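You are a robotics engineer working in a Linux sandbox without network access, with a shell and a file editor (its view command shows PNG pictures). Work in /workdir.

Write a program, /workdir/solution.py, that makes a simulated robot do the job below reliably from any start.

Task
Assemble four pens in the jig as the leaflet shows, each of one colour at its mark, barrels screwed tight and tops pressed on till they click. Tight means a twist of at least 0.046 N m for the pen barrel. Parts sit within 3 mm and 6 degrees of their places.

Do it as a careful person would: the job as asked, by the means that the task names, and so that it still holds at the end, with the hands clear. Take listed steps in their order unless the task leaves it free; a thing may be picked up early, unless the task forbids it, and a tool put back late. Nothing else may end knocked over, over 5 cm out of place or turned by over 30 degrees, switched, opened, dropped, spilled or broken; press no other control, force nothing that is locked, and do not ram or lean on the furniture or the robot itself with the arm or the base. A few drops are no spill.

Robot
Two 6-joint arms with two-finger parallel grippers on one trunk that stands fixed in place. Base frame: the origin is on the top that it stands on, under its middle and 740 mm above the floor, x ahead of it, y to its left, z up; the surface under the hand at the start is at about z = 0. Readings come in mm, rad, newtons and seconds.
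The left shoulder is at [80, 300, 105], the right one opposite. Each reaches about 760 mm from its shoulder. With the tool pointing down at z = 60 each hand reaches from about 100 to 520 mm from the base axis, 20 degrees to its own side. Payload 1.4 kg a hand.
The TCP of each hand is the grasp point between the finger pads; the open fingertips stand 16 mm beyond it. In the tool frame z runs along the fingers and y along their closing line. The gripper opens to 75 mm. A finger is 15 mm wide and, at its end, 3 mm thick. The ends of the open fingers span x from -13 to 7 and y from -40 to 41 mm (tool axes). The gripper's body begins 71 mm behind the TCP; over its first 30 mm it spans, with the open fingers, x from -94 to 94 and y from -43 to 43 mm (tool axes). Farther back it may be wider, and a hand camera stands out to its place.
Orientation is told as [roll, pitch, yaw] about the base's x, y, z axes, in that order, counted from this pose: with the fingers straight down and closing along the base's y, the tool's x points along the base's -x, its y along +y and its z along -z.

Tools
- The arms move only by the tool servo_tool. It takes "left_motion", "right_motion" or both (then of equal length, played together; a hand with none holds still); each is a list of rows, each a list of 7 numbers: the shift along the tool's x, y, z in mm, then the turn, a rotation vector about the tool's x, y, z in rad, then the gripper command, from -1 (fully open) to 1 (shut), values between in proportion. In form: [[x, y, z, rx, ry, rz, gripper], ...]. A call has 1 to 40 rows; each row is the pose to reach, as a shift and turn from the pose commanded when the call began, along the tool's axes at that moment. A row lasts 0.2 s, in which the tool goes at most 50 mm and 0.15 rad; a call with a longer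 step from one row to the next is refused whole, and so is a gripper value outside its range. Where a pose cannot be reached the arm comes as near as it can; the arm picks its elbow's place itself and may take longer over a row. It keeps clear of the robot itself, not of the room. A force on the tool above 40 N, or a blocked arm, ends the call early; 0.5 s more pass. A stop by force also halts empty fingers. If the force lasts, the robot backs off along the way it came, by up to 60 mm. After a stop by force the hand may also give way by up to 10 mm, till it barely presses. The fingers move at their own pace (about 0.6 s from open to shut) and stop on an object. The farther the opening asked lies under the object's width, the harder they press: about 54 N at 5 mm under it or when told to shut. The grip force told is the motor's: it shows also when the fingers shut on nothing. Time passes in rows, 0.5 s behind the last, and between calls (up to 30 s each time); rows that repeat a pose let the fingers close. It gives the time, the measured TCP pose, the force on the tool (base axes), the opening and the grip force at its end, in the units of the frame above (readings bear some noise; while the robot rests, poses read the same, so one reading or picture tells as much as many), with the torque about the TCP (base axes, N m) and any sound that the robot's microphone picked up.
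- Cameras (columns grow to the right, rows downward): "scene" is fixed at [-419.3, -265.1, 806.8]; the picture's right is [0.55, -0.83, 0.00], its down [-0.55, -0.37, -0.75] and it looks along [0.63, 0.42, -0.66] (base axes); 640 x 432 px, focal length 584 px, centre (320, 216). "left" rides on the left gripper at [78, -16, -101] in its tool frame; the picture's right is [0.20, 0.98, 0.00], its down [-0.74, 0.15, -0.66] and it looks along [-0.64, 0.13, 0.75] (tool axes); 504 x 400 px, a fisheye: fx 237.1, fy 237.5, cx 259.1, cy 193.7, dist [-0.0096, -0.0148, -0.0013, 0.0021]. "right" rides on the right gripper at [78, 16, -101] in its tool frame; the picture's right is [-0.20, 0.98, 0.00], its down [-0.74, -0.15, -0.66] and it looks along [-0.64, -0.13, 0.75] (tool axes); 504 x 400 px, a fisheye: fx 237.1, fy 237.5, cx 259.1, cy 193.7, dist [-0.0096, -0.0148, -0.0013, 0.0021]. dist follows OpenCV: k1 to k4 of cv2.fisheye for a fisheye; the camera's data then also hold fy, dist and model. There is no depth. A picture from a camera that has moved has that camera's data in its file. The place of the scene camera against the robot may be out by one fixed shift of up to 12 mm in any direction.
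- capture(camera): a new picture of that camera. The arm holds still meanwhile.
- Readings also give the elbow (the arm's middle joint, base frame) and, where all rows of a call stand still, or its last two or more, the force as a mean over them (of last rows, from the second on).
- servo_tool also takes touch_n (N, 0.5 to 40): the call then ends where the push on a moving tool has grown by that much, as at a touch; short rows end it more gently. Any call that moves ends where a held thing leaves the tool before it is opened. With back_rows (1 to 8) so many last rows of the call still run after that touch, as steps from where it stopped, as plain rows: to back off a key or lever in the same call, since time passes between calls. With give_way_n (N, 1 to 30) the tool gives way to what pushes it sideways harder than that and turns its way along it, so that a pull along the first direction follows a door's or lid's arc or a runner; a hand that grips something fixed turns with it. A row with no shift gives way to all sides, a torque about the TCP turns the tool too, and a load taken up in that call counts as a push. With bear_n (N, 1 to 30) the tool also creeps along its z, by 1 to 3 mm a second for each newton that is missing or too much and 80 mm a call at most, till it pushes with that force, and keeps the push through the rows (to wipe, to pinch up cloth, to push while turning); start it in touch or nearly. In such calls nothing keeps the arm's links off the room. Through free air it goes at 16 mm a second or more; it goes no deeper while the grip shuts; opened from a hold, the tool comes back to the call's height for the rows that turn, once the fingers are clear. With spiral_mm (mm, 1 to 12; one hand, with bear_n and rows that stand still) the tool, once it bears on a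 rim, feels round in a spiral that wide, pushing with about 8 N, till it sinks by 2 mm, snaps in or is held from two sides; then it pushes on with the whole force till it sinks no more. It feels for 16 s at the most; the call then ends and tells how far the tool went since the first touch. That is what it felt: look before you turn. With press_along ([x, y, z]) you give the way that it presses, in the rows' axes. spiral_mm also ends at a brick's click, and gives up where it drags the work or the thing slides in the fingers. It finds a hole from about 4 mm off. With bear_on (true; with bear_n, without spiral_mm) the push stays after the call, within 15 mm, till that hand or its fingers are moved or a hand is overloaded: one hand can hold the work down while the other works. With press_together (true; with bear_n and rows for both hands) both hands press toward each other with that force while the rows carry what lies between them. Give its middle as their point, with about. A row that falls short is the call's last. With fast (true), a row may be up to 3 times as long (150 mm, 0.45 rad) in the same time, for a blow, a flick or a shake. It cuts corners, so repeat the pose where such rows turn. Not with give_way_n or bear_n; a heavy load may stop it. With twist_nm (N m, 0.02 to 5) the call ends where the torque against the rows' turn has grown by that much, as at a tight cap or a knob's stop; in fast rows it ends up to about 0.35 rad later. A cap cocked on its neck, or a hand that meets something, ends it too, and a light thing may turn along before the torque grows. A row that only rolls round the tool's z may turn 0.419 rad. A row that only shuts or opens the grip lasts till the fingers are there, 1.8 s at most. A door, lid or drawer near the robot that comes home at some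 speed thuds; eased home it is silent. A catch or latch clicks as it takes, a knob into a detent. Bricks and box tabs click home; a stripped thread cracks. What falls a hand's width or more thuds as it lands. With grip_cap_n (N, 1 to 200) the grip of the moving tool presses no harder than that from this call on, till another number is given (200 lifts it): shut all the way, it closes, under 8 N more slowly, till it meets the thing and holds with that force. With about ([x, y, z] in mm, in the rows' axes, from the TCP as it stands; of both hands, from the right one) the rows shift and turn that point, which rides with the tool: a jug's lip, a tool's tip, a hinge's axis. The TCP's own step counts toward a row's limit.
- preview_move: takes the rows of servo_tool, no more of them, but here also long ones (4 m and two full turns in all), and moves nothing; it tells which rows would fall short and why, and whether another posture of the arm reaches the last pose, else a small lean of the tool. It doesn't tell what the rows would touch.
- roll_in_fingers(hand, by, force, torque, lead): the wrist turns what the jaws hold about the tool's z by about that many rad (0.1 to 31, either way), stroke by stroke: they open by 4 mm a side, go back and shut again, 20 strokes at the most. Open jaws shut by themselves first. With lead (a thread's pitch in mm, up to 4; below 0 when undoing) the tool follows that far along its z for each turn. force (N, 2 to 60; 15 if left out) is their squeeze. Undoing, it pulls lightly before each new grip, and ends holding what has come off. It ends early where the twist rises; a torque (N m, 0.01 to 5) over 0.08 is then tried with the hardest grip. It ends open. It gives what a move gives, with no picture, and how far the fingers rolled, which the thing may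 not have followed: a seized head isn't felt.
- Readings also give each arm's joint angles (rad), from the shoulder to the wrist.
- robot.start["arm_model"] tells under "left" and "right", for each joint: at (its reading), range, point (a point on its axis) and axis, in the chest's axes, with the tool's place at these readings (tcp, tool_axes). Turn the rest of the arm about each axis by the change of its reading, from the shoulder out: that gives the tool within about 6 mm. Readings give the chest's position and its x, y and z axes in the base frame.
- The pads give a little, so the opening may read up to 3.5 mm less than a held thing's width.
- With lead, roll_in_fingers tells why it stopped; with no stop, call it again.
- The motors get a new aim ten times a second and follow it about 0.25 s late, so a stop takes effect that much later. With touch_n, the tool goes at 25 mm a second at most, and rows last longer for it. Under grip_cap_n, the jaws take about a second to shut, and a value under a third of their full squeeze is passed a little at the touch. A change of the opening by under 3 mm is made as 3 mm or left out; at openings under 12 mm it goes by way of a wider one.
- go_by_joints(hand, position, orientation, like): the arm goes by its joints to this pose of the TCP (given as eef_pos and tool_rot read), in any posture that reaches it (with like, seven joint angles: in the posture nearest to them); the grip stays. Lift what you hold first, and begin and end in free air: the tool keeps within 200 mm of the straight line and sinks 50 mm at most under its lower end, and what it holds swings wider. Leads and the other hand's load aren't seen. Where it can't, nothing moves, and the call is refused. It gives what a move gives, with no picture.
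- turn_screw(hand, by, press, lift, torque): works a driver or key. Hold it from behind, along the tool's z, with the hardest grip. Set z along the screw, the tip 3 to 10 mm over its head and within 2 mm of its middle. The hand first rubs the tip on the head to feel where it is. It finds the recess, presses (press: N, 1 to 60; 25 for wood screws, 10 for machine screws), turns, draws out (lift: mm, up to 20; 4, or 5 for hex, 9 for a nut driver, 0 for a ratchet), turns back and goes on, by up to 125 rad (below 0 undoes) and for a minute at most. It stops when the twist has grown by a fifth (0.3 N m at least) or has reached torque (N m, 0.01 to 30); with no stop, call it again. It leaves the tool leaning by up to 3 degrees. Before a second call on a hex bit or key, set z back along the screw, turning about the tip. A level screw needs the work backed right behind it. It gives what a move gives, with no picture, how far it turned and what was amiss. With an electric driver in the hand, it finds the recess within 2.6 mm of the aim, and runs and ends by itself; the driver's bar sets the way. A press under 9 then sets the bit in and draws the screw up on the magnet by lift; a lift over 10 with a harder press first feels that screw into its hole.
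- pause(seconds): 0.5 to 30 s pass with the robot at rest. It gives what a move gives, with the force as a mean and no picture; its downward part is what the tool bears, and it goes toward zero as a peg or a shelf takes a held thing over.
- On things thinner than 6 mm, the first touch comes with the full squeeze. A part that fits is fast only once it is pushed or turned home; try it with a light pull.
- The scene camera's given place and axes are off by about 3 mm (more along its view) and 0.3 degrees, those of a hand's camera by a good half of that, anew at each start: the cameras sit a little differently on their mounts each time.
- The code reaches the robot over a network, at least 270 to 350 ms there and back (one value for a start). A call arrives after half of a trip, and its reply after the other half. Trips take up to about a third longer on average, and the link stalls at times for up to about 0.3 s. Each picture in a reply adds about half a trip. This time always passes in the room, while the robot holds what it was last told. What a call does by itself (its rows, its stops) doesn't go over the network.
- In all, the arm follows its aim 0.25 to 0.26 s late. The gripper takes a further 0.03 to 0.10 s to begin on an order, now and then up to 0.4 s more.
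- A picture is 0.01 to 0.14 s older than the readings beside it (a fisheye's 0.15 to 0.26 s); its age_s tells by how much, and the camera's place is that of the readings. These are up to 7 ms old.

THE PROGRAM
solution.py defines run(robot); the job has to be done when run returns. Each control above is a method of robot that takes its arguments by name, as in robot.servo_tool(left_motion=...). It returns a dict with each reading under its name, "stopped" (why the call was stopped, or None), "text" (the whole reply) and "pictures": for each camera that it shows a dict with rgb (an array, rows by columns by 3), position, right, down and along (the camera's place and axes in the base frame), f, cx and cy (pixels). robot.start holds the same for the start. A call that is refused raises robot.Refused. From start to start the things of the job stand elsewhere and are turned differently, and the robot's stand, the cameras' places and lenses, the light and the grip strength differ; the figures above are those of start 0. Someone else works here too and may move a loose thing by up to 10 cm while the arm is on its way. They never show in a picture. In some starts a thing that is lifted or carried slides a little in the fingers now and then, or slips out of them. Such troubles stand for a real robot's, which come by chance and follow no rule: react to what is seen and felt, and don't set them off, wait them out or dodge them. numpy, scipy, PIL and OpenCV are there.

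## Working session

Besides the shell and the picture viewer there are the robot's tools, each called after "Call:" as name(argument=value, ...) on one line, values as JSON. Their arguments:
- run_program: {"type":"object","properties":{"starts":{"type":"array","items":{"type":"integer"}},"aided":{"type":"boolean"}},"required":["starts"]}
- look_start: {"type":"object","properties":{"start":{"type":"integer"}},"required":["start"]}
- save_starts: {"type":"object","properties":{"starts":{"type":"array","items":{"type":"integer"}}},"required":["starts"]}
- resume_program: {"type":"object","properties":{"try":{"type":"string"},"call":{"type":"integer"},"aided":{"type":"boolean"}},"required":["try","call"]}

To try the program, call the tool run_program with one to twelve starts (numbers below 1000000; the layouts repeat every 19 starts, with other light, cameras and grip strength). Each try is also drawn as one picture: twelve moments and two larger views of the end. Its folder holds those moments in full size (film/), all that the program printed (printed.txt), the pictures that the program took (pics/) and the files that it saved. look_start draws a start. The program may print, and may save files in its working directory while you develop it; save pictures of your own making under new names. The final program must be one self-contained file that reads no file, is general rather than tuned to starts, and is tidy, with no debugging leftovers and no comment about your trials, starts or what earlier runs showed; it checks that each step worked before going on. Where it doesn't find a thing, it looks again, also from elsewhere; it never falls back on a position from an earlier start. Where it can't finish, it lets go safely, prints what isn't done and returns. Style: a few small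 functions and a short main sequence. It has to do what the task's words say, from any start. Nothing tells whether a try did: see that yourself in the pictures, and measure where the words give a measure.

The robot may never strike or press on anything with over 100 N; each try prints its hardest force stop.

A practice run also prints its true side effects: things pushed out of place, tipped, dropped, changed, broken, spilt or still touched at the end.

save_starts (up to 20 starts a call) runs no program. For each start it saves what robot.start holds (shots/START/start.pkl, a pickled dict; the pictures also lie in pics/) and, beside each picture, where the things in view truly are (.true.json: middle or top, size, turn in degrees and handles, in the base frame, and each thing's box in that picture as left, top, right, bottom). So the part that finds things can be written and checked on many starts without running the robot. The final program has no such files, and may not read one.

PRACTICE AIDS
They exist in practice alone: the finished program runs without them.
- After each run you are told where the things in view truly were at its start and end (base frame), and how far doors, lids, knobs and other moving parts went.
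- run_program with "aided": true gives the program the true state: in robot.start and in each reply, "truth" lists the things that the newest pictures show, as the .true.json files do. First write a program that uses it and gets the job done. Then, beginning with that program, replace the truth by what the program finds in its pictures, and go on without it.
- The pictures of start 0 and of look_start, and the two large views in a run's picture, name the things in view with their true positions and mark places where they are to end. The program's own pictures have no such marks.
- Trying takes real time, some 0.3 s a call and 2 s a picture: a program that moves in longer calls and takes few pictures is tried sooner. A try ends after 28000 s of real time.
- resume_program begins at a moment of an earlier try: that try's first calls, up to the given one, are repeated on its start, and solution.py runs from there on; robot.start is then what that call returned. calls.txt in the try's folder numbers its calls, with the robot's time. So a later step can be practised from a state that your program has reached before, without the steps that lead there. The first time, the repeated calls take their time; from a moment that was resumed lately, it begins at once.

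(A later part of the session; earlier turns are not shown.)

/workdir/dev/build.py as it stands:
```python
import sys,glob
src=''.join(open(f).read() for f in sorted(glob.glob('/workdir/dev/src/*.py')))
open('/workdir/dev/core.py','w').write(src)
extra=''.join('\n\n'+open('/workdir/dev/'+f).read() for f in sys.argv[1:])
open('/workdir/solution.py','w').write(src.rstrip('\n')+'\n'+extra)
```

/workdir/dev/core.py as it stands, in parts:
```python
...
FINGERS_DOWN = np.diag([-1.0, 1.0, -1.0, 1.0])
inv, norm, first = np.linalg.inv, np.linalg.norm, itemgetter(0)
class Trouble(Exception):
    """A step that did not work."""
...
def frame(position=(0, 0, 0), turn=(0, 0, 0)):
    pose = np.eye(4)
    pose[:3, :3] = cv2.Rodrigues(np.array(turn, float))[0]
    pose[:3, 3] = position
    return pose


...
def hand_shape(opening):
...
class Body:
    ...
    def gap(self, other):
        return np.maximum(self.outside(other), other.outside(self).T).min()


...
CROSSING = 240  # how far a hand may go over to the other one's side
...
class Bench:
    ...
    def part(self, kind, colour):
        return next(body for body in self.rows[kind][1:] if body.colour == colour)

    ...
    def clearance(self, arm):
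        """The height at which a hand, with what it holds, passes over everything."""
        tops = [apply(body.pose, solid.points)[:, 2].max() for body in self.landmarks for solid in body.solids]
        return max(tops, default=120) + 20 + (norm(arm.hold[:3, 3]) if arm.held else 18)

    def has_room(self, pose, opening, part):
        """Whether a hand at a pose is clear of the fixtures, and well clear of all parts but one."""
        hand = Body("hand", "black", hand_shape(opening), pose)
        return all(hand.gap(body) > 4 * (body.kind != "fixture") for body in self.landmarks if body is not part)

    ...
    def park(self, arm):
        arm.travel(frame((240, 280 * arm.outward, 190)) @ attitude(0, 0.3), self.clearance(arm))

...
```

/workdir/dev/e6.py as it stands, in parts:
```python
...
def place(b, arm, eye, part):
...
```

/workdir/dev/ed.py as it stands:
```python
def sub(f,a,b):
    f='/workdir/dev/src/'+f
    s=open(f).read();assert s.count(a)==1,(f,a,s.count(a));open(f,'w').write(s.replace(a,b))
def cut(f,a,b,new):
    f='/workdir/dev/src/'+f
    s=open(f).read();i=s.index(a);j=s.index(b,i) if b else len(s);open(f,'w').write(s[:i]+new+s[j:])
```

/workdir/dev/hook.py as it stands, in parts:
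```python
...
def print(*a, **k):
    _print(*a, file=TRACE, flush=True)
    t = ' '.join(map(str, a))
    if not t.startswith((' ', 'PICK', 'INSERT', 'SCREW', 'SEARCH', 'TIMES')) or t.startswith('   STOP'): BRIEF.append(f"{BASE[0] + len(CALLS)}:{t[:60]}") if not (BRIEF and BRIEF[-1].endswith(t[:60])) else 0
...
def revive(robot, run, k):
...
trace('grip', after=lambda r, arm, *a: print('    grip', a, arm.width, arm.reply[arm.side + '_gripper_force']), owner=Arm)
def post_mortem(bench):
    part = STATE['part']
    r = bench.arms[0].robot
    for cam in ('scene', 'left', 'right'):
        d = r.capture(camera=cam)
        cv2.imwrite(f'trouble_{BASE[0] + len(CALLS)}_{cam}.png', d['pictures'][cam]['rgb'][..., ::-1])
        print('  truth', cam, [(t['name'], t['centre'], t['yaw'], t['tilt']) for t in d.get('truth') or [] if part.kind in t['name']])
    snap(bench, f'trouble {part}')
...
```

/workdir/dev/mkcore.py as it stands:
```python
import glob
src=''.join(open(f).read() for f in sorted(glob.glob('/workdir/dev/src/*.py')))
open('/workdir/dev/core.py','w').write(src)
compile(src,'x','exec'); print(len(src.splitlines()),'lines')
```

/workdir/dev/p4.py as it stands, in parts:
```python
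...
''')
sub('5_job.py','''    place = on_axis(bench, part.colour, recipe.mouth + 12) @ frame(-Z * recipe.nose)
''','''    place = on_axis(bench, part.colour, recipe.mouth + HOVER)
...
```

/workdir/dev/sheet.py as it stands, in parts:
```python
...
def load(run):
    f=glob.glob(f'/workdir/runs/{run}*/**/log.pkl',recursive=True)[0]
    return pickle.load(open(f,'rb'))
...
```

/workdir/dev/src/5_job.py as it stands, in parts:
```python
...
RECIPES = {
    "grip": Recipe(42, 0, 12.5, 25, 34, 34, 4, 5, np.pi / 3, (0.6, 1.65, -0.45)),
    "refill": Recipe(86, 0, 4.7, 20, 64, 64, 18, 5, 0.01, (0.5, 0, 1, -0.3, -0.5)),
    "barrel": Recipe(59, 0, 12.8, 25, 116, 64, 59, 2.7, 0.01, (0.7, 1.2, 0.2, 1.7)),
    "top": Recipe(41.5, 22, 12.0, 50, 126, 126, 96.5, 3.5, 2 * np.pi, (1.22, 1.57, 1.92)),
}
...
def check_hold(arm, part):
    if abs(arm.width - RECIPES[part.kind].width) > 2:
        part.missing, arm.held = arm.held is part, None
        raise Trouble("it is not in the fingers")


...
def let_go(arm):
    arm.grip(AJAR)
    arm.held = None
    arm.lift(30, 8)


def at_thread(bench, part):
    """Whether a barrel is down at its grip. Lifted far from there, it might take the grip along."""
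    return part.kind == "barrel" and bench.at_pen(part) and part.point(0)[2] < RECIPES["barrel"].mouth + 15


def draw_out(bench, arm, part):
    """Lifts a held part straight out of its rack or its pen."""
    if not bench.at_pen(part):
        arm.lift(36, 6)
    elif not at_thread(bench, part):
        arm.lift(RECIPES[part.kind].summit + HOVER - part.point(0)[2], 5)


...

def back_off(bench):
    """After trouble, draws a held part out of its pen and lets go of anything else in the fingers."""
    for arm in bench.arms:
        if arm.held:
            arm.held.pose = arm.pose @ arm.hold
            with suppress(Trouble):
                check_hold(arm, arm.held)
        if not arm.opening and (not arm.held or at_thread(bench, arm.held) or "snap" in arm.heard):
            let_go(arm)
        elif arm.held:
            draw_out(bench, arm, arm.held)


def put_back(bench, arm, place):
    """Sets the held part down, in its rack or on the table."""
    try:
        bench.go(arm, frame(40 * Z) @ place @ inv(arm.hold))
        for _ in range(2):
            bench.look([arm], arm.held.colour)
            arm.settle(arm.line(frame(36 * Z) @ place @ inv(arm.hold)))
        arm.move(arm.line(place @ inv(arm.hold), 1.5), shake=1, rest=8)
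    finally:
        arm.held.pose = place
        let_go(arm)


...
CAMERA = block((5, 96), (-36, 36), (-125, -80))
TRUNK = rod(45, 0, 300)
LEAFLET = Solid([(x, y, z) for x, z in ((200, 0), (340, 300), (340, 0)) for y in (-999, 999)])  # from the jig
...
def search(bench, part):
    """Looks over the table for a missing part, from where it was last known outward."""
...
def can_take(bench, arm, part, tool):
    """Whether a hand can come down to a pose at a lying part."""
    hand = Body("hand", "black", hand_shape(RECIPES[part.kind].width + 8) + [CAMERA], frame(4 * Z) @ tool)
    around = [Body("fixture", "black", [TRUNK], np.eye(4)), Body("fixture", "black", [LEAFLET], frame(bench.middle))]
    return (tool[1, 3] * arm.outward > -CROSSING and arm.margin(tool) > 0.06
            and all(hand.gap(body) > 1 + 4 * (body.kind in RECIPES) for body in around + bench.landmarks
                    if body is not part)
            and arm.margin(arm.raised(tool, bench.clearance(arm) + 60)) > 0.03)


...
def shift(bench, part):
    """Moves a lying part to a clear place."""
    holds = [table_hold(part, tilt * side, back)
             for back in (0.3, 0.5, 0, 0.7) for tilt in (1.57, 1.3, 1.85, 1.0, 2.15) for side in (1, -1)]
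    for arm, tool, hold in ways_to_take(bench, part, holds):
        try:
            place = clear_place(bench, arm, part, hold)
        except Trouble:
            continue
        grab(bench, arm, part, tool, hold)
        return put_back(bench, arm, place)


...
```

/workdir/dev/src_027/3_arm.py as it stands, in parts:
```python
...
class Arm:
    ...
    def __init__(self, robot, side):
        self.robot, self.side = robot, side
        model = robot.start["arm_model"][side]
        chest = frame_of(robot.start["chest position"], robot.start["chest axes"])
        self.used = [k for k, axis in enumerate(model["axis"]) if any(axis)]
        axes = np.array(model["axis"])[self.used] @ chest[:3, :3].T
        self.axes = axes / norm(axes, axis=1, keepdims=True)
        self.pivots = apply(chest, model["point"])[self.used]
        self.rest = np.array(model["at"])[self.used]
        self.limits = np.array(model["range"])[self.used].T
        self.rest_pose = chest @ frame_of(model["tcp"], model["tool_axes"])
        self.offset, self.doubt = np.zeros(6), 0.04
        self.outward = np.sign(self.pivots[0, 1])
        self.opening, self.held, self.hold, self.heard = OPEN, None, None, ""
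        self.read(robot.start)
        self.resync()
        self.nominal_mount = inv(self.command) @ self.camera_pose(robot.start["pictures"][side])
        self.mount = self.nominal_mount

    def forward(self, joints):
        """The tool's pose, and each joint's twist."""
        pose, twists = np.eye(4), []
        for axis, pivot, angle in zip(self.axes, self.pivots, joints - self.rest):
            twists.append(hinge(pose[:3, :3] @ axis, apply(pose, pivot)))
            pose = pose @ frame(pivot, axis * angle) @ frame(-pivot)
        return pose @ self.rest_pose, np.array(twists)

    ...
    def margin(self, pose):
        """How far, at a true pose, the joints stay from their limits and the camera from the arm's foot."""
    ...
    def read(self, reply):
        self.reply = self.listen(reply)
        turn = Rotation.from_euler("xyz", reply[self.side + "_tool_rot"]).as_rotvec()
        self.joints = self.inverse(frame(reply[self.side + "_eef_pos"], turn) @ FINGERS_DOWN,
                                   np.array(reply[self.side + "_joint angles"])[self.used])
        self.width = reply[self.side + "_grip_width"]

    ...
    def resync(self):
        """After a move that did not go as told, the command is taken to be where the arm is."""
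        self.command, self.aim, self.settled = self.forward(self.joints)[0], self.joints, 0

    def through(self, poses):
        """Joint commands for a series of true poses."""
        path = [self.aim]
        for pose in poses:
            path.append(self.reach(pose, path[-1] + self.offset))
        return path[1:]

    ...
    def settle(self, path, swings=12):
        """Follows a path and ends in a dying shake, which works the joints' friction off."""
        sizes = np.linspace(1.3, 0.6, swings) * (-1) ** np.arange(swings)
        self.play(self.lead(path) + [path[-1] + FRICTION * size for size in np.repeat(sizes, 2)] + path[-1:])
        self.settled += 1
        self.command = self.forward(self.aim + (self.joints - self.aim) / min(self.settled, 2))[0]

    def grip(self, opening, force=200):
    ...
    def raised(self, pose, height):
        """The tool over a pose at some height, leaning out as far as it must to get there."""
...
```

```bash
cd /workdir/dev; cp -r src src_033; cat ed.py; python3 - <<'E'
from ed import *
sub('src/3_arm.py','''                self.resync()
                raise Trouble(f"the {self.side} arm did not get through: {self.reply['stopped'] or 'out of reach'}")
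''','''                reason = self.reply["stopped"] or "out of reach"
                self.resync()
                self.unbend()
                raise Trouble(f"the {self.side} arm did not get through: {reason}")
''')
sub('src/3_arm.py','''    def through(self, poses):
''','''    def unbend(self):
        """Brings back a joint that a push has left beyond its limit; no straight move can start from there."""
        joints = np.clip(self.joints, self.limits[0] + 0.03, self.limits[1] - 0.03)
        if abs(joints - self.joints).max() > 0.03:
            pose = self.forward(joints)[0] @ FINGERS_DOWN
            angles = Rotation.from_matrix(pose[:3, :3]).as_euler("xyz")
            with suppress(self.robot.Refused):
                self.read(self.robot.go_by_joints(hand=self.side, position=pose[:3, 3].tolist(),
                                                  orientation=angles.tolist(),
                                                  like=list(self.reply[self.side + "_joint angles"])))
                self.resync()

    def through(self, poses):
''')
sub('src/3_arm.py','''        self.command = self.forward(self.aim + (self.joints - self.aim) / min(self.settled, 2))[0]
''','''        lag = np.clip(self.joints - self.aim, -0.06, 0.06)
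        self.command = self.forward(self.aim + lag / min(self.settled, 2))[0]
        if norm((self.pose - self.aimed_pose)[:3, 3]) > 25:
            raise Trouble(f"something is in the way of the {self.side} hand")
''')
E
cat > exp_unbend.py <<'E'
def experiment(robot):
    b = revive(robot, '033_start25', 51)
    for a in b.arms:
        a.read(robot.start)
    arm = b.arms[0]; arm.resync(); print('before', arm.joints, arm.pose[:3, 3])
    arm.unbend(); print('after', arm.joints, arm.pose[:3, 3], arm.reply['text'][:300], arm.reply['left_wrist_force'])
    b.park(arm); print('parked', arm.joints - arm.aim, arm.pose[:3, 3])
_run = experiment
E
python3 - <<'E'
import pickle
L=pickle.load(open('/workdir/runs/033_start25/log.pkl','rb'))['log']
print([(k,e['tag'],e['call']) for k,e in enumerate(L)][48:54])
E
python3 build.py hook.py exp_unbend.py
```

```text
def sub(f,a,b):
    f='/workdir/dev/src/'+f
    s=open(f).read();assert s.count(a)==1,(f,a,s.count(a));open(f,'w').write(s.replace(a,b))
def cut(f,a,b,new):
    f='/workdir/dev/src/'+f
    s=open(f).read();i=s.index(a);j=s.index(b,i) if b else len(s);open(f,'w').write(s[:i]+new+s[j:])
[(48, 'pick_up red refill', 181), (49, 'trouble red refill', 184), (50, 'pick_up red refill', 188), (51, 'trouble red refill', 192), (52, 'trouble red refill', 196), (53, 'trouble red refill', 200)]Traceback (most recent call last):
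  File "<stdin>", line 2, in <module>
  File "/workdir/dev/ed.py", line 3, in sub
    s=open(f).read();assert s.count(a)==1,(f,a,s.count(a));open(f,'w').write(s.replace(a,b))
      ~~~~^^^
FileNotFoundError: [Errno 2] No such file or directory: '/workdir/dev/src/src/3_arm.py'
```

```bash
cd /workdir/dev; python3 - <<'E'
from ed import *
sub('3_arm.py','''                self.resync()
                raise Trouble(f"the {self.side} arm did not get through: {self.reply['stopped'] or 'out of reach'}")
''','''                reason = self.reply["stopped"] or "out of reach"
                self.resync()
                self.unbend()
                raise Trouble(f"the {self.side} arm did not get through: {reason}")
''')
sub('3_arm.py','''    def through(self, poses):
''','''    def unbend(self):
        """Brings back a joint that a push has left beyond its limit; no straight move can start from there."""
        joints = np.clip(self.joints, self.limits[0] + 0.03, self.limits[1] - 0.03)
        if abs(joints - self.joints).max() > 0.03:
            pose = self.forward(joints)[0] @ FINGERS_DOWN
            angles = Rotation.from_matrix(pose[:3, :3]).as_euler("xyz")
            with suppress(self.robot.Refused):
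                self.read(self.robot.go_by_joints(hand=self.side, position=pose[:3, 3].tolist(),
                                                  orientation=angles.tolist(),
                                                  like=list(self.reply[self.side + "_joint angles"])))
                self.resync()

    def through(self, poses):
''')
sub('3_arm.py','''        self.command = self.forward(self.aim + (self.joints - self.aim) / min(self.settled, 2))[0]
''','''        lag = np.clip(self.joints - self.aim, -0.06, 0.06)
        self.command = self.forward(self.aim + lag / min(self.settled, 2))[0]
        if norm((self.pose - self.aimed_pose)[:3, 3]) > 25:
            raise Trouble(f"something is in the way of the {self.side} hand")
''')
E
sed -i 's/with suppress(self.robot.Refused):/if True:/' /dev/null; python3 build.py hook.py exp_unbend.py
```

```text
sed: couldn't edit /dev/null: not a regular file
```

Call:
resume_program(try="033_start25", call=189, aided=true)

```text
start 25: the program ran to its end; ended at 492 s after 3 calls; force stops 1, the hardest at 48 N; side effects: none; picture: runs/034_start25/film.png
truly, at the start (base frame, mm): pen grip middle [355.0, 305.0, 33.0], turned -90.0 degrees; ink refill middle [304.0, 364.0, 52.0], turned -90.0 degrees; pen grip middle [255.0, 305.0, 33.0], turned -80.0 degrees; ink refill middle [404.0, 364.0, 52.0], turned -90.0 degrees; pen grip middle [405.0, 305.0, 33.0], turned -70.0 degrees; ink refill middle [254.0, 364.0, 52.0], turned -90.0 degrees; pen grip middle [305.0, 305.0, 33.0], turned -60.0 degrees; ink refill middle [354.0, 364.0, 52.0], turned -90.0 degrees; pen barrel middle [405.0, -60.0, 38.0], turned -90.0 degrees; pen top middle [255.0, -132.0, 42.0], turned -90.0 degrees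; pen barrel middle [305.0, -60.0, 38.0], turned -90.0 degrees; pen top middle [355.0, -132.0, 42.0], turned -90.0 degrees; pen barrel middle [355.0, -60.0, 38.0], turned -90.0 degrees; pen top middle [305.0, -132.0, 42.0], turned -90.0 degrees; pen barrel middle [255.0, -60.0, 38.0], turned -90.0 degrees; pen top middle [405.0, -132.0, 42.0], turned -90.0 degrees
truly, at the end (base frame, mm): pen grip middle [346.0, 314.0, 42.0], turned -82.0 degrees; ink refill middle [304.0, 364.0, 52.0], turned -90.0 degrees; pen grip middle [280.0, 148.0, 34.0], turned -90.0 degrees; ink refill middle [360.0, 347.0, 33.0], turned -75.0 degrees; pen grip middle [405.0, 305.0, 33.0], turned -70.0 degrees; ink refill middle [254.0, 364.0, 52.0], turned -90.0 degrees; pen grip middle [303.0, 305.0, 33.0], turned -60.0 degrees; ink refill middle [355.0, 363.0, 52.0], turned -99.0 degrees; pen barrel middle [405.0, -60.0, 38.0], turned -90.0 degrees; pen top middle [255.0, -132.0, 42.0], turned -90.0 degrees; pen barrel middle [305.0, -60.0, 38.0], turned -90.0 degrees; pen top middle [355.0, -132.0, 42.0], turned -90.0 degrees; pen barrel middle [355.0, -60.0, 38.0], turned -90.0 degrees; pen top middle [305.0, -132.0, 42.0], turned -90.0 degrees; pen barrel middle [255.0, -60.0, 38.0], turned -90.0 degrees; pen top middle [405.0, -132.0, 42.0], turned -90.0 degrees
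192:before [-0.16  0.5   1.3   1.58  1.59  0.11] [370.77 328.93 ; 193:after [-0.16  0.49  1.3   1.57  1.59  0.11] [372.64 329.85 1; 195:parked [-0.   -0.03  0.08 -0.1   0.   -0.01] [249.52 280.05  | real 179
```

```bash
cd /workdir; cat runs/034_start25/trace.txt | cut -c1-600; cat runs/034_start25/calls.txt | tail -4; python3 - <<'E'
import pickle
L=pickle.load(open('/workdir/runs/034_start25/log.pkl','rb'))
for n,kw,d in L['calls']:
    print(n, {k:v for k,v in kw.items() if 'motion' not in k}, d['left_joint angles'], d['left_eef_pos'], d['left_wrist_force'], [l for l in d['text'].split('\n') if ':' not in l[:25] or 'reach' in l][:3])
E
```

```text
before [-0.16  0.5   1.3   1.58  1.59  0.11] [370.77 328.93 120.29]
after [-0.16  0.49  1.3   1.57  1.59  0.11] [372.64 329.85 122.04] time: 485.5
left_eef_pos: [358.4, 348.6, 116.7]
left_tool_rot: [0.047, 0.215, 0.274]
left_wrist_force: [-2.9, 0.6, 3.2]
left_ft_torque: [-0.04, 0.05, 0.04]
left_grip_width: 12.9
left_gripper_force: 0.2
left_joint angles: [-0.164, 0.494, 0.0, 1.3, 1.567, 1.593, 0.106]
left_elbow: [203.0, 324.0, 338.0 [-2.9, 0.6, 3.2]
parked [-0.   -0.03  0.08 -0.1   0.   -0.01] [249.52 280.05 176.18]
TIMES {'go_by_joints': [1, 0.6058955192565918, 0], 'servo_tool': [2, 2.14654541015625, 21]} total 179.3588845729828 cpu 0.834712231
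189 484.4 s servo_tool
190 485.5 s go_by_joints
191 487.5 s servo_tool
192 491.4 s servo_tool
go_by_joints {'hand': 'left', 'position': [372.363306958842, 350.21072850935974, 108.77727468548174], 'orientation': [0.0371710126911312, 0.1639173246433696, 0.2724516531810284], 'like': [-0.164, 0.503, 0.0, 1.3, 1.576, 1.59, 0.106]} [-0.164, 0.494, 0.0, 1.3, 1.567, 1.593, 0.106] [358.4, 348.6, 116.7] [-2.9, 0.6, 3.2] []
servo_tool {} [-0.166, 0.353, 0.0, 1.428, 1.379, 1.595, 0.108] [371.4, 351.0, 120.9] [5.7, 0.9, 1.2] ["left joints allow a turn about the tool's z of: [2.269, -1.92]"]
servo_tool {} [0.066, -0.408, 0.0, 1.963, 1.321, 1.648, 0.112] [240.2, 295.7, 168.2] [-1.7, 1.4, -0.8] ["left joints allow a turn about the tool's z of: [2.443, -2.094]"]
```

```bash
cd /workdir/dev; python3 - <<'E'
from ed import *
cut('3_arm.py','    def unbend(self):','    def through(self','''    def unbend(self):
        """Brings back a joint that a push has left beyond its limit; no straight move can start from there."""
        joints = np.clip(self.joints, self.limits[0] + 0.03, self.limits[1] - 0.03)
        if abs(joints - self.joints).max() > 0.03:
            pose = self.forward(joints)[0]
            angles = Rotation.from_matrix((pose @ FINGERS_DOWN)[:3, :3]).as_euler("xyz").tolist()
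            with suppress(self.robot.Refused):
                self.read(self.robot.go_by_joints(hand=self.side, position=pose[:3, 3].tolist(), orientation=angles,
                                                  like=list(self.reply[self.side + "_joint angles"])))
                self.command, self.aim = pose, joints

''')
cut('5_job.py','def back_off(bench):','def put_back','''def back_off(bench, arm):
    """After trouble, draws a held part out of its pen; any other hand lets go and gets out of the way."""
    if arm.held:
        arm.held.pose = arm.pose @ arm.hold
        with suppress(Trouble):
            check_hold(arm, arm.held)
    if not arm.opening and (not arm.held or at_thread(bench, arm.held) or "snap" in arm.heard):
        let_go(arm)
    if arm.held:
        draw_out(bench, arm, arm.held)
    else:
        bench.park(arm)


''')
sub('5_job.py','''            with suppress(Trouble):
                back_off(bench)
''','''            for arm in sorted(bench.arms, key=lambda arm: -arm.opening):
                with suppress(Trouble):
                    back_off(bench, arm)
''')
sub('5_job.py','''    hand = Body("hand", "black", hand_shape(RECIPES[part.kind].width + 8) + [CAMERA], frame(4 * Z) @ tool)
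    around = [Body("fixture", "black", [TRUNK], np.eye(4)), Body("fixture", "black", [LEAFLET], frame(bench.middle))]
    return (tool[1, 3] * arm.outward > -CROSSING and arm.margin(tool) > 0.06
            and all(hand.gap(body) > 1 + 4 * (body.kind in RECIPES) for body in around + bench.landmarks
                    if body is not part)
            and arm.margin(arm.raised(tool, bench.clearance(arm) + 60)) > 0.03)
''','''    def has_room(rise):
        hand = Body("hand", "black", shape, arm.raised(tool, tool[2, 3] + rise))
        return all(hand.gap(body) > 1 + 4 * (body.kind in RECIPES) for body in around if body is not part)

    shape = hand_shape(RECIPES[part.kind].width + 8) + [CAMERA]
    around = [Body("fixture", "black", [TRUNK], np.eye(4)), Body("fixture", "black", [LEAFLET], frame(bench.middle)),
              *bench.landmarks]
    return (tool[1, 3] * arm.outward > -CROSSING and arm.margin(tool) > 0.06 and all(map(has_room, (4, 25, 50, 75)))
            and arm.margin(arm.raised(tool, bench.clearance(arm) + 60)) > 0.03)
''')
sub('5_job.py','''    """Moves a lying part to a clear place."""''','''    """Moves a lying part to a clear place, where it shows better which way round it is."""''')
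sub('5_job.py','''        return put_back(bench, arm, place)
''','''        put_back(bench, arm, place)
        part.missing = True
        return search(bench, part)
''')
E
sed -i "s/^def post_mortem(bench):/def post_mortem(bench, arm):\n    if arm is not bench.arms[0]: return/" hook.py
python3 mkcore.py; cat fl13.py; cat exp_fall.py | head -40
```

```text
1501 lines
from fl11 import *
import core,time
def fake_grab(bench,arm,part,tool,hold):
    arm.hold=hold; MSG.append(f'grab {arm.side} tilt {np.degrees(np.arccos(-hold[2,2])):.0f}{"+" if hold[1,1]>0 else "-"} at {apply(inv(hold),Z*15.5)[2]:.0f} lean {np.degrees(turn_of(inv(part.pose)@tool@hold)[2]):.0f}')
def fake_put(bench,arm,place):
    PART[0].pose=place; MSG.append(f'put {apply(place,Z*RECIPES[PART[0].kind].pinch)-bench.middle} {np.degrees(bearing(place[:,2])):.0f}')
core.grab=fake_grab; core.put_back=fake_put
MSG=[];PART=[None]
def attempt(s,b,part):
    MSG.clear(); PART[0]=part; t0=time.time(); ok=True
    head=f"{s:8} {str(part):13} {part.point(waist(part))} dir {np.degrees(bearing(part.pose[:,2])):.0f} "
    try: pick_up(b,part,0)
    except Trouble as t: MSG.append(str(t)); ok=False
    print(head,'; '.join(MSG),'%.0fs'%(time.time()-t0),flush=True); return ok
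if __name__=='__main__':
    for s,b,part in fails(): attempt(s,b,part)
RNG = [None]
TO_DROP = []
def drop_on_way(bench, arm, part, rng):
    recipe = RECIPES[part.kind]
    pose = carrying(bench, arm, part, recipe.summit + recipe.nose + HOVER)
    other = bench.other(arm)
    if (other.aimed_pose[1, 3] - pose[1, 3]) * other.outward < ROOM - 15:
        bench.stand_by(other, frame((280, *pose[1:3, 3])))
    h = bench.clearance(arm)
    arm.move(arm.arc(arm.raised(arm.aimed_pose, h)), rest=1)
    path = arm.lead(arm.arc(arm.raised(pose, h)))
    k = int(rng.integers(1, max(len(path), 2)))
    poses = [arm.forward(j)[0] for j in path[:k + 2]]
    rows = [np.r_[s[:3, 3], turn_of(s), 1 if i < k - 1 else 0.3].tolist() for i, s in enumerate(inv(arm.command) @ p for p in poses)]
    arm.read(arm.robot.servo_tool(**{arm.side + "_motion": rows}))
    arm.resync()
    arm.grip(0, 25)
    d = arm.robot.capture(camera='scene')
    print('DROP', part, arm.pose[:3, 3].round())
    print('   truth', [(t['centre'], t['yaw'], t['tilt']) for t in d.get('truth') or [] if part.kind in t['name']])
_insert = insert
def insert(bench, arm, part):
    if part in TO_DROP:
        TO_DROP.remove(part)
        drop_on_way(bench, arm, part, RNG[0])
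        raise Trouble('let fall')
    return _insert(bench, arm, part)
def pose_text(part, p):
    return f"{apply(p, Z * {'grip': 30, 'refill': 49, 'barrel': 35, 'top': 27}[part.kind]).round(1)} dir {np.degrees(bearing(p[:, 2])):.0f} tilt {np.degrees(np.arccos(p[2, 2])):.0f}"
for name in ('search', 'pick_up', 'put_back'): trace(name, begin(name) if name != 'put_back' else lambda b, a, p: print('  PUT', a.side, pose_text(a.held, p)))
trace('spot', after=lambda r, b, views, part: print('  spot', len(views), round(r[0], 2), pose_text(part, r[1])))
trace('grab', lambda b, a, p, t, h: print('  GRAB', a.side, np.degrees(np.arccos(-h[2, 2])).round(), h[:3, 3], pose_text(p, p.pose)),
      lambda r, b, a, p, t, h: print('  held', a.hold[:3, 3], a.width))
trace('lift', after=lambda r, a, h, *k: print('    lift', h, (a.pose @ FINGERTIP)[:3, 3], (a.pose - a.aimed_pose)[:3, 3], a.reply[a.side + '_wrist_force']), owner=Arm)
def experiment(robot):
    seed = int(abs(robot.start['left_eef_pos'][0]) * 1000 + abs(robot.start['right_eef_pos'][2]) * 77)
    RNG[0] = rng = np.random.default_rng(seed)
    bench = Bench(robot); bench.survey()
    colours = [str(c) for c in rng.permutation(COLOURS)]
    kinds = ['grip', 'refill', 'barrel']
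```

```bash
cd /workdir/dev; python3 build.py hook.py exp_fall2.py; python3 -m pyflakes core.py 2>/dev/null | head
```

```text
(no output)
```

Call:
run_program(starts=[1,5,13,25,9,16,17,22], aided=true)

```text
start 1: the program ran to its end; ended at 1267 s after 436 calls; force stops 0; side effects: none; picture: runs/035_start1/film.png
truly, at the start (base frame, mm): pen grip middle [305.0, 205.0, 33.0], turned -90.0 degrees; ink refill middle [254.0, 264.0, 52.0], turned -90.0 degrees; pen grip middle [205.0, 205.0, 33.0], turned -80.0 degrees; ink refill middle [354.0, 264.0, 52.0], turned -90.0 degrees; pen grip middle [355.0, 205.0, 33.0], turned -70.0 degrees; pen grip middle [255.0, 205.0, 33.0], turned -60.0 degrees; ink refill middle [304.0, 264.0, 52.0], turned -90.0 degrees; pen barrel middle [355.0, -160.0, 38.0], turned -90.0 degrees; pen top middle [205.0, -232.0, 42.0], turned -90.0 degrees; pen barrel middle [255.0, -160.0, 38.0], turned -90.0 degrees; pen top middle [305.0, -232.0, 42.0], turned -90.0 degrees; pen barrel middle [305.0, -160.0, 38.0], turned -90.0 degrees; pen top middle [255.0, -232.0, 42.0], turned -90.0 degrees; pen barrel middle [205.0, -160.0, 38.0], turned -90.0 degrees; pen top middle [355.0, -232.0, 42.0], turned -90.0 degrees; large thumb nut middle [280.0, 430.0, 16.0], turned 90.0 degrees
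truly, at the end (base frame, mm): pen grip middle [305.0, 205.0, 33.0], turned -90.0 degrees; ink refill middle [257.0, 263.0, 52.0], turned -87.0 degrees; pen grip middle [230.0, 48.0, 34.0], turned -148.0 degrees; pen grip middle [355.0, 205.0, 33.0], turned -70.0 degrees; pen grip middle [255.0, 205.0, 33.0], turned -60.0 degrees; pen barrel middle [355.0, -160.0, 38.0], turned -90.0 degrees; pen top middle [205.0, -232.0, 42.0], turned -90.0 degrees; pen barrel middle [230.0, 48.0, 91.0], turned -98.0 degrees; pen top middle [230.0, 46.0, 124.0], turned -88.0 degrees; pen barrel middle [305.0, -160.0, 38.0], turned -90.0 degrees; pen top middle [255.0, -232.0, 42.0], turned -90.0 degrees; pen barrel middle [205.0, -160.0, 38.0], turned -90.0 degrees; pen top middle [355.0, -232.0, 42.0], turned -90.0 degrees; leaflet middle [564.0, 79.0, 133.0], turned -91.0 degrees; clamp bar middle [410.0, 650.0, 22.0], turned -90.0 degrees
32:DROP rack red grip; 32:red grip: let fall; 113:   STOP servo_tool stopped in row 28 (left hand): the held t; 113:red grip: the left arm did not get through: stopped in row 2; 156:OK red grip; 171:DROP rack red refill; 171:red refill: let fall; 227:OK red refill; 244:DROP red barrel [268. -81. 215.]; 244:red barrel: let fall; 289:OK red barrel; 359:DROP mouth red top; 359:red top: let fall; 433:OK red top | real 924

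start 5: the program ran to its end; ended at 1063 s after 359 calls; force stops 0; side effects: none; picture: runs/035_start5/film.png
truly, at the start (base frame, mm): pen grip middle [355.0, 155.0, 33.0], turned -90.0 degrees; ink refill middle [304.0, 214.0, 52.0], turned -90.0 degrees; pen grip middle [255.0, 155.0, 33.0], turned -80.0 degrees; ink refill middle [404.0, 214.0, 52.0], turned -90.0 degrees; pen grip middle [405.0, 155.0, 33.0], turned -70.0 degrees; ink refill middle [254.0, 214.0, 52.0], turned -90.0 degrees; pen grip middle [305.0, 155.0, 33.0], turned -60.0 degrees; ink refill middle [354.0, 214.0, 52.0], turned -90.0 degrees; pen barrel middle [405.0, -210.0, 38.0], turned -90.0 degrees; pen top middle [255.0, -282.0, 42.0], turned -90.0 degrees; pen barrel middle [305.0, -210.0, 38.0], turned -90.0 degrees; pen top middle [355.0, -282.0, 42.0], turned -90.0 degrees; pen barrel middle [355.0, -210.0, 38.0], turned -90.0 degrees; pen top middle [305.0, -282.0, 42.0], turned -90.0 degrees; pen barrel middle [255.0, -210.0, 38.0], turned -90.0 degrees; pen top middle [405.0, -282.0, 42.0], turned -90.0 degrees
truly, at the end (base frame, mm): pen grip middle [355.0, 155.0, 33.0], turned -90.0 degrees; ink refill middle [304.0, 214.0, 52.0], turned -90.0 degrees; pen grip middle [280.0, -2.0, 34.0], turned -93.0 degrees; pen grip middle [405.0, 155.0, 33.0], turned -70.0 degrees; ink refill middle [254.0, 214.0, 52.0], turned -90.0 degrees; pen grip middle [305.0, 155.0, 33.0], turned -60.0 degrees; ink refill middle [354.0, 214.0, 52.0], turned -90.0 degrees; pen barrel middle [405.0, -210.0, 38.0], turned -90.0 degrees; pen top middle [255.0, -282.0, 42.0], turned -90.0 degrees; pen barrel middle [280.0, -2.0, 91.0], turned 178.0 degrees;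 pen top middle [281.0, -4.0, 124.0], turned -59.0 degrees; pen barrel middle [355.0, -210.0, 38.0], turned -90.0 degrees; pen top middle [305.0, -282.0, 42.0], turned -90.0 degrees; pen barrel middle [255.0, -210.0, 38.0], turned -90.0 degrees; pen top middle [405.0, -282.0, 42.0], turned -90.0 degrees; large thumb nut middle [270.0, 380.0, 16.0], turned 90.0 degrees
41:DROP mouth red grip; 41:red grip: let fall; 60:OK red grip; 78:DROP pen red refill; 78:red refill: let fall; 96:OK red refill; 114:DROP rack red barrel; 114:red barrel: let fall; 153:red barrel: it lies where the fingers cannot get at it; 217:OK red barrel; 276:DROP pen red top; 276:red top: let fall; 356:OK red top | real 868

start 13: the program ran to its end; ended at 1483 s after 535 calls; force stops 0; side effects: none; picture: runs/035_start13/film.png
truly, at the start (base frame, mm): pen grip middle [305.0, 255.0, 33.0], turned -90.0 degrees; ink refill middle [254.0, 314.0, 52.0], turned -90.0 degrees; pen grip middle [205.0, 255.0, 33.0], turned -80.0 degrees; ink refill middle [354.0, 314.0, 52.0], turned -90.0 degrees; pen grip middle [355.0, 255.0, 33.0], turned -70.0 degrees; ink refill middle [204.0, 314.0, 52.0], turned -90.0 degrees; pen grip middle [255.0, 255.0, 33.0], turned -60.0 degrees; ink refill middle [304.0, 314.0, 52.0], turned -90.0 degrees; pen barrel middle [355.0, -110.0, 38.0], turned -90.0 degrees; pen top middle [205.0, -182.0, 42.0], turned -90.0 degrees; pen barrel middle [255.0, -110.0, 38.0], turned -90.0 degrees; pen top middle [305.0, -182.0, 42.0], turned -90.0 degrees; pen barrel middle [305.0, -110.0, 38.0], turned -90.0 degrees; pen top middle [255.0, -182.0, 42.0], turned -90.0 degrees; pen barrel middle [205.0, -110.0, 38.0], turned -90.0 degrees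; pen top middle [355.0, -182.0, 42.0], turned -90.0 degrees
truly, at the end (base frame, mm): pen grip middle [230.0, 154.0, 34.0], turned -87.0 degrees; pen grip middle [230.0, 98.0, 34.0], turned -149.0 degrees; ink refill middle [356.0, 378.0, 3.0], turned -89.0 degrees; pen grip middle [355.0, 255.0, 33.0], turned -70.0 degrees; ink refill middle [204.0, 314.0, 52.0], turned -90.0 degrees; pen grip middle [255.0, 255.0, 33.0], turned -60.0 degrees; ink refill middle [303.0, 313.0, 52.0], turned -85.0 degrees; pen barrel middle [230.0, 154.0, 91.0], turned -116.0 degrees; pen top middle [423.0, 170.0, 6.0], turned 10.0 degrees; pen barrel middle [255.0, -110.0, 38.0], turned -90.0 degrees; pen top middle [305.0, -182.0, 42.0], turned -90.0 degrees; pen barrel middle [305.0, -110.0, 38.0], turned -90.0 degrees; pen top middle [255.0, -182.0, 42.0], turned -90.0 degrees; pen barrel middle [205.0, -110.0, 38.0], turned -90.0 degrees; pen top middle [355.0, -182.0, 42.0], turned -90.0 degrees; large thumb nut middle [220.0, 480.0, 16.0], turned 90.0 degrees
30:DROP red grip [232. 108. 175.]; 30:red grip: let fall; 48:red grip: it is not where it was seen; 73:red grip: it is not in the fingers; 148:OK red grip; 165:DROP red refill [342. 260. 213.]; 165:red refill: let fall; 192:red refill: it is not in the fingers; 263:FAILED red refill; 344:blue barrel: the left arm cannot reach that far; 388:blue barrel: it lies where the fingers cannot get at it; 443:blue barrel: the left arm did not get through: out of reach; 453:OK blue barrel; 506:DROP blue top [261.  33. 216.]; 506:blue top: let fall; 519:blue top: it has fallen over, and its clip cannot be set fro; 535:FAILED blue top | real 1009

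start 25: the program ran to its end; ended at 1611 s after 530 calls; force stops 0; side effects: none; picture: runs/035_start25/film.png
truly, at the start (base frame, mm): pen grip middle [355.0, 305.0, 33.0], turned -90.0 degrees; ink refill middle [304.0, 364.0, 52.0], turned -90.0 degrees; pen grip middle [255.0, 305.0, 33.0], turned -80.0 degrees; ink refill middle [404.0, 364.0, 52.0], turned -90.0 degrees; pen grip middle [405.0, 305.0, 33.0], turned -70.0 degrees; ink refill middle [254.0, 364.0, 52.0], turned -90.0 degrees; pen grip middle [305.0, 305.0, 33.0], turned -60.0 degrees; ink refill middle [354.0, 364.0, 52.0], turned -90.0 degrees; pen barrel middle [405.0, -60.0, 38.0], turned -90.0 degrees; pen top middle [255.0, -132.0, 42.0], turned -90.0 degrees; pen barrel middle [305.0, -60.0, 38.0], turned -90.0 degrees; pen top middle [355.0, -132.0, 42.0], turned -90.0 degrees; pen barrel middle [355.0, -60.0, 38.0], turned -90.0 degrees; pen top middle [305.0, -132.0, 42.0], turned -90.0 degrees; pen barrel middle [255.0, -60.0, 38.0], turned -90.0 degrees; pen top middle [405.0, -132.0, 42.0], turned -90.0 degrees
truly, at the end (base frame, mm): pen grip middle [280.0, 204.0, 34.0], turned -90.0 degrees; pen grip middle [256.0, 304.0, 33.0], turned -80.0 degrees; ink refill middle [404.0, 364.0, 52.0], turned -90.0 degrees; pen grip middle [405.0, 305.0, 33.0], turned -70.0 degrees; ink refill middle [254.0, 364.0, 52.0], turned -90.0 degrees; pen grip middle [305.0, 305.0, 33.0], turned -60.0 degrees; ink refill middle [357.0, 364.0, 52.0], turned -88.0 degrees; pen barrel middle [280.0, 204.0, 91.0], turned -38.0 degrees; pen top middle [280.0, 202.0, 124.0], turned -103.0 degrees; pen barrel middle [305.0, -60.0, 38.0], turned -90.0 degrees;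 pen top middle [355.0, -132.0, 42.0], turned -90.0 degrees; pen barrel middle [355.0, -60.0, 38.0], turned -90.0 degrees; pen top middle [305.0, -132.0, 42.0], turned -90.0 degrees; pen barrel middle [255.0, -60.0, 38.0], turned -90.0 degrees; pen top middle [405.0, -132.0, 42.0], turned -90.0 degrees; large thumb nut middle [270.0, 530.0, 16.0], turned 90.0 degrees
43:DROP rack blue grip; 43:blue grip: let fall; 80:OK blue grip; 92:DROP blue refill [319. 291. 215.]; 92:blue refill: let fall; 137:blue refill: it lies where the fingers cannot get at it; 209:blue refill: it is not in the fingers; 266:OK blue refill; 298:DROP rack blue barrel; 298:blue barrel: let fall; 377:OK blue barrel; 437:DROP rack blue top; 437:blue top: let fall; 527:OK blue top | real 1172

start 9: the program ran to its end; ended at 931 s after 375 calls; force stops 0; side effects: none; picture: runs/035_start9/film.png
truly, at the start (base frame, mm): pen grip middle [305.0, 205.0, 33.0], turned -90.0 degrees; ink refill middle [254.0, 264.0, 52.0], turned -90.0 degrees; pen grip middle [205.0, 205.0, 33.0], turned -80.0 degrees; ink refill middle [354.0, 264.0, 52.0], turned -90.0 degrees; pen grip middle [355.0, 205.0, 33.0], turned -70.0 degrees; ink refill middle [204.0, 264.0, 52.0], turned -90.0 degrees; pen grip middle [255.0, 205.0, 33.0], turned -60.0 degrees; ink refill middle [304.0, 264.0, 52.0], turned -90.0 degrees; pen barrel middle [355.0, -160.0, 38.0], turned -90.0 degrees; pen top middle [205.0, -232.0, 42.0], turned -90.0 degrees; pen barrel middle [255.0, -160.0, 38.0], turned -90.0 degrees; pen top middle [305.0, -232.0, 42.0], turned -90.0 degrees; pen barrel middle [305.0, -160.0, 38.0], turned -90.0 degrees; pen top middle [255.0, -232.0, 42.0], turned -90.0 degrees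; pen barrel middle [205.0, -160.0, 38.0], turned -90.0 degrees; pen top middle [355.0, -232.0, 42.0], turned -90.0 degrees
truly, at the end (base frame, mm): pen grip middle [305.0, 205.0, 33.0], turned -90.0 degrees; ink refill middle [254.0, 264.0, 52.0], turned -90.0 degrees; pen grip middle [230.0, 48.0, 34.0], turned 30.0 degrees; ink refill middle [230.0, 49.0, 67.0], turned -135.0 degrees; pen grip middle [355.0, 205.0, 33.0], turned -70.0 degrees; ink refill middle [204.0, 264.0, 52.0], turned -90.0 degrees; pen grip middle [230.0, -64.0, 34.0], turned -90.0 degrees; ink refill middle [228.0, -61.0, 67.0], turned -136.0 degrees; pen barrel middle [355.0, -160.0, 38.0], turned -90.0 degrees; pen top middle [205.0, -232.0, 42.0], turned -90.0 degrees; pen barrel middle [255.0, -160.0, 38.0], turned -90.0 degrees; pen top middle [305.0, -232.0, 42.0], turned -90.0 degrees; pen barrel middle [305.0, -160.0, 38.0], turned -90.0 degrees; pen top middle [255.0, -232.0, 42.0], turned -90.0 degrees; pen barrel middle [217.0, -39.0, 133.0], turned -174.0 degrees; pen top middle [355.0, -232.0, 42.0], turned -90.0 degrees
29:DROP pen red grip; 29:red grip: let fall; 69:OK red grip; 83:DROP red refill [281. 104. 216.]; 83:red refill: let fall; 132:red refill: it does not sit right; 144:red refill: it is not where it was seen; 170:red refill: it is nowhere to be seen; 232:FAILED red refill; 318:DROP pen black barrel; 318:black barrel: let fall; 358:black barrel: it lies where the fingers cannot get at it; 375:FAILED black barrel | real 737

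start 16: the program ran to its end; ended at 1598 s after 609 calls; force stops 0; side effects: none; picture: runs/035_start16/film.png
truly, at the start (base frame, mm): pen grip middle [355.0, 155.0, 33.0], turned -90.0 degrees; ink refill middle [304.0, 214.0, 52.0], turned -90.0 degrees; pen grip middle [255.0, 155.0, 33.0], turned -80.0 degrees; ink refill middle [404.0, 214.0, 52.0], turned -90.0 degrees; pen grip middle [405.0, 155.0, 33.0], turned -70.0 degrees; ink refill middle [254.0, 214.0, 52.0], turned -90.0 degrees; pen grip middle [305.0, 155.0, 33.0], turned -60.0 degrees; ink refill middle [354.0, 214.0, 52.0], turned -90.0 degrees; pen barrel middle [405.0, -210.0, 38.0], turned -90.0 degrees; pen top middle [255.0, -282.0, 42.0], turned -90.0 degrees; pen barrel middle [305.0, -210.0, 38.0], turned -90.0 degrees; pen top middle [355.0, -282.0, 42.0], turned -90.0 degrees; pen barrel middle [355.0, -210.0, 38.0], turned -90.0 degrees; pen top middle [305.0, -282.0, 42.0], turned -90.0 degrees; pen barrel middle [255.0, -210.0, 38.0], turned -90.0 degrees; pen top middle [405.0, -282.0, 42.0], turned -90.0 degrees
truly, at the end (base frame, mm): pen grip middle [355.0, 155.0, 33.0], turned -90.0 degrees; ink refill middle [304.0, 214.0, 52.0], turned -90.0 degrees; pen grip middle [255.0, 155.0, 33.0], turned -80.0 degrees; ink refill middle [404.0, 214.0, 52.0], turned -90.0 degrees; pen grip middle [280.0, -58.0, 34.0], turned -86.0 degrees; pen grip middle [280.0, -114.0, 34.0], turned -30.0 degrees; ink refill middle [376.0, -67.0, 3.0], turned -20.0 degrees; pen barrel middle [405.0, -210.0, 38.0], turned -90.0 degrees; pen top middle [255.0, -282.0, 42.0], turned -90.0 degrees; pen barrel middle [305.0, -210.0, 38.0], turned -90.0 degrees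; pen top middle [355.0, -282.0, 42.0], turned -90.0 degrees; pen barrel middle [280.0, -58.0, 91.0], turned -92.0 degrees; pen top middle [398.0, -235.0, 8.0], turned -115.0 degrees; pen barrel middle [255.0, -210.0, 38.0], turned -90.0 degrees; pen top middle [405.0, -282.0, 42.0], turned -90.0 degrees; large thumb nut middle [270.0, 380.0, 16.0], turned 90.0 degrees
solution.py:1677: RuntimeWarning: invalid value encountered in arccos
  return f"{apply(p, Z * {'grip': 30, 'refill': 49, 'barrel': 35, 'top': 27}[part.kind]).round(1)} dir {np.degrees(bearing(p[:, 2])):.0f} tilt {np.degrees(np.arccos(p[2, 2])):.0f}"
32:DROP rack black grip; 32:black grip: let fall; 118:OK black grip; 134:black refill: the left arm cannot reach that far; 193:black refill: it is not in the fingers; 232:black refill: it is not where it was seen; 297:black refill: it is nowhere to be seen; 304:FAILED black refill; 392:DROP mouth green barrel; 392:green barrel: let fall; 433:OK green barrel; 484:DROP green top [ 319. -192.  200.]; 484:green top: let fall; 528:green top: it is not where it was seen; 609:FAILED green top | real 1145

start 17: the program ran to its end; ended at 1075 s after 375 calls; force stops 0; side effects: none; picture: runs/035_start17/film.png
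truly, at the start (base frame, mm): pen grip middle [355.0, 155.0, 33.0], turned -90.0 degrees; ink refill middle [304.0, 214.0, 52.0], turned -90.0 degrees; pen grip middle [255.0, 155.0, 33.0], turned -80.0 degrees; ink refill middle [404.0, 214.0, 52.0], turned -90.0 degrees; pen grip middle [405.0, 155.0, 33.0], turned -70.0 degrees; ink refill middle [254.0, 214.0, 52.0], turned -90.0 degrees; pen grip middle [305.0, 155.0, 33.0], turned -60.0 degrees; ink refill middle [354.0, 214.0, 52.0], turned -90.0 degrees; pen barrel middle [405.0, -210.0, 38.0], turned -90.0 degrees; pen top middle [255.0, -282.0, 42.0], turned -90.0 degrees; pen barrel middle [305.0, -210.0, 38.0], turned -90.0 degrees; pen top middle [355.0, -282.0, 42.0], turned -90.0 degrees; pen barrel middle [355.0, -210.0, 38.0], turned -90.0 degrees; pen top middle [305.0, -282.0, 42.0], turned -90.0 degrees; pen barrel middle [255.0, -210.0, 38.0], turned -90.0 degrees; pen top middle [405.0, -282.0, 42.0], turned -90.0 degrees
truly, at the end (base frame, mm): pen grip middle [280.0, 54.0, 34.0], turned -29.0 degrees; pen grip middle [255.0, 155.0, 33.0], turned -80.0 degrees; ink refill middle [404.0, 214.0, 52.0], turned -90.0 degrees; pen grip middle [405.0, 155.0, 33.0], turned -70.0 degrees; ink refill middle [254.0, 214.0, 52.0], turned -90.0 degrees; pen grip middle [305.0, 155.0, 33.0], turned -60.0 degrees; ink refill middle [354.0, 214.0, 52.0], turned -90.0 degrees; pen barrel middle [280.0, 54.0, 91.0], turned -73.0 degrees; pen top middle [57.0, -44.0, 6.0], turned 118.0 degrees; pen barrel middle [305.0, -210.0, 38.0], turned -90.0 degrees; pen top middle [355.0, -282.0, 42.0], turned -90.0 degrees; pen barrel middle [355.0, -210.0, 38.0], turned -90.0 degrees; pen top middle [305.0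, -282.0, 42.0], turned -90.0 degrees; pen barrel middle [255.0, -210.0, 38.0], turned -90.0 degrees; pen top middle [405.0, -282.0, 42.0], turned -90.0 degrees; large thumb nut middle [270.0, 380.0, 16.0], turned 90.0 degrees
28:DROP rack blue grip; 28:blue grip: let fall; 66:OK blue grip; 78:DROP blue refill [283.  55. 218.]; 78:blue refill: let fall; 155:OK blue refill; 198:DROP mouth blue barrel; 198:blue barrel: let fall; 215:OK blue barrel; 270:DROP pen blue top; 270:blue top: let fall; 292:blue top: it is not where it was seen; 375:FAILED blue top | real 818

start 22: the program ran to its end; ended at 1252 s after 494 calls; force stops 0; side effects: none; picture: runs/035_start22/film.png
truly, at the start (base frame, mm): pen grip middle [255.0, 205.0, 33.0], turned -90.0 degrees; pen grip middle [155.0, 205.0, 33.0], turned -80.0 degrees; ink refill middle [304.0, 264.0, 52.0], turned -90.0 degrees; pen grip middle [305.0, 205.0, 33.0], turned -70.0 degrees; pen grip middle [205.0, 205.0, 33.0], turned -60.0 degrees; ink refill middle [254.0, 264.0, 52.0], turned -90.0 degrees; pen barrel middle [305.0, -160.0, 38.0], turned -90.0 degrees; pen barrel middle [205.0, -160.0, 38.0], turned -90.0 degrees; pen top middle [255.0, -232.0, 42.0], turned -90.0 degrees; pen barrel middle [255.0, -160.0, 38.0], turned -90.0 degrees; pen top middle [205.0, -232.0, 42.0], turned -90.0 degrees; pen barrel middle [155.0, -160.0, 38.0], turned -90.0 degrees; pen top middle [305.0, -232.0, 42.0], turned -90.0 degrees; large thumb nut middle [230.0, 430.0, 16.0], turned 90.0 degrees; leaflet middle [491.0, -51.0, 133.0], turned -87.0 degrees; large thumb nut middle [170.0, 430.0, 16.0], turned 90.0 degrees
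truly, at the end (base frame, mm): pen grip middle [255.0, 205.0, 33.0], turned -90.0 degrees; ink refill middle [204.0, 264.0, 52.0], turned -90.0 degrees; pen grip middle [155.0, 205.0, 33.0], turned -80.0 degrees; ink refill middle [304.0, 264.0, 52.0], turned -90.0 degrees; pen grip middle [180.0, -8.0, 34.0], turned -89.0 degrees; pen grip middle [180.0, -64.0, 34.0], turned -90.0 degrees; ink refill middle [177.0, -64.0, 67.0], turned 125.0 degrees; pen barrel middle [305.0, -160.0, 38.0], turned -90.0 degrees; pen top middle [155.0, -232.0, 42.0], turned -90.0 degrees; pen barrel middle [205.0, -160.0, 38.0], turned -90.0 degrees; pen top middle [255.0, -232.0, 42.0], turned -90.0 degrees; pen barrel middle [180.0, -8.0, 91.0], turned -98.0 degrees; pen top middle [246.0, 72.0, 6.0], turned -75.0 degrees; pen barrel middle [155.0, -160.0, 38.0], turned -90.0 degrees; pen top middle [305.0, -232.0, 42.0], turned -90.0 degrees; large thumb nut middle [230.0, 430.0, 16.0], turned 90.0 degrees
31:DROP pen black grip; 31:black grip: let fall; 75:OK black grip; 95:DROP black refill [253.  33. 227.]; 95:black refill: let fall; 146:black refill: it does not sit right; 158:black refill: it is not where it was seen; 195:black refill: it is nowhere to be seen; 271:FAILED black refill; 364:DROP mouth green barrel; 364:green barrel: let fall; 414:OK green barrel; 459:DROP green top [198. -32. 200.]; 459:green top: let fall; 476:green top: it has fallen over, and its clip cannot be set fr; 494:FAILED green top | real 975
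```

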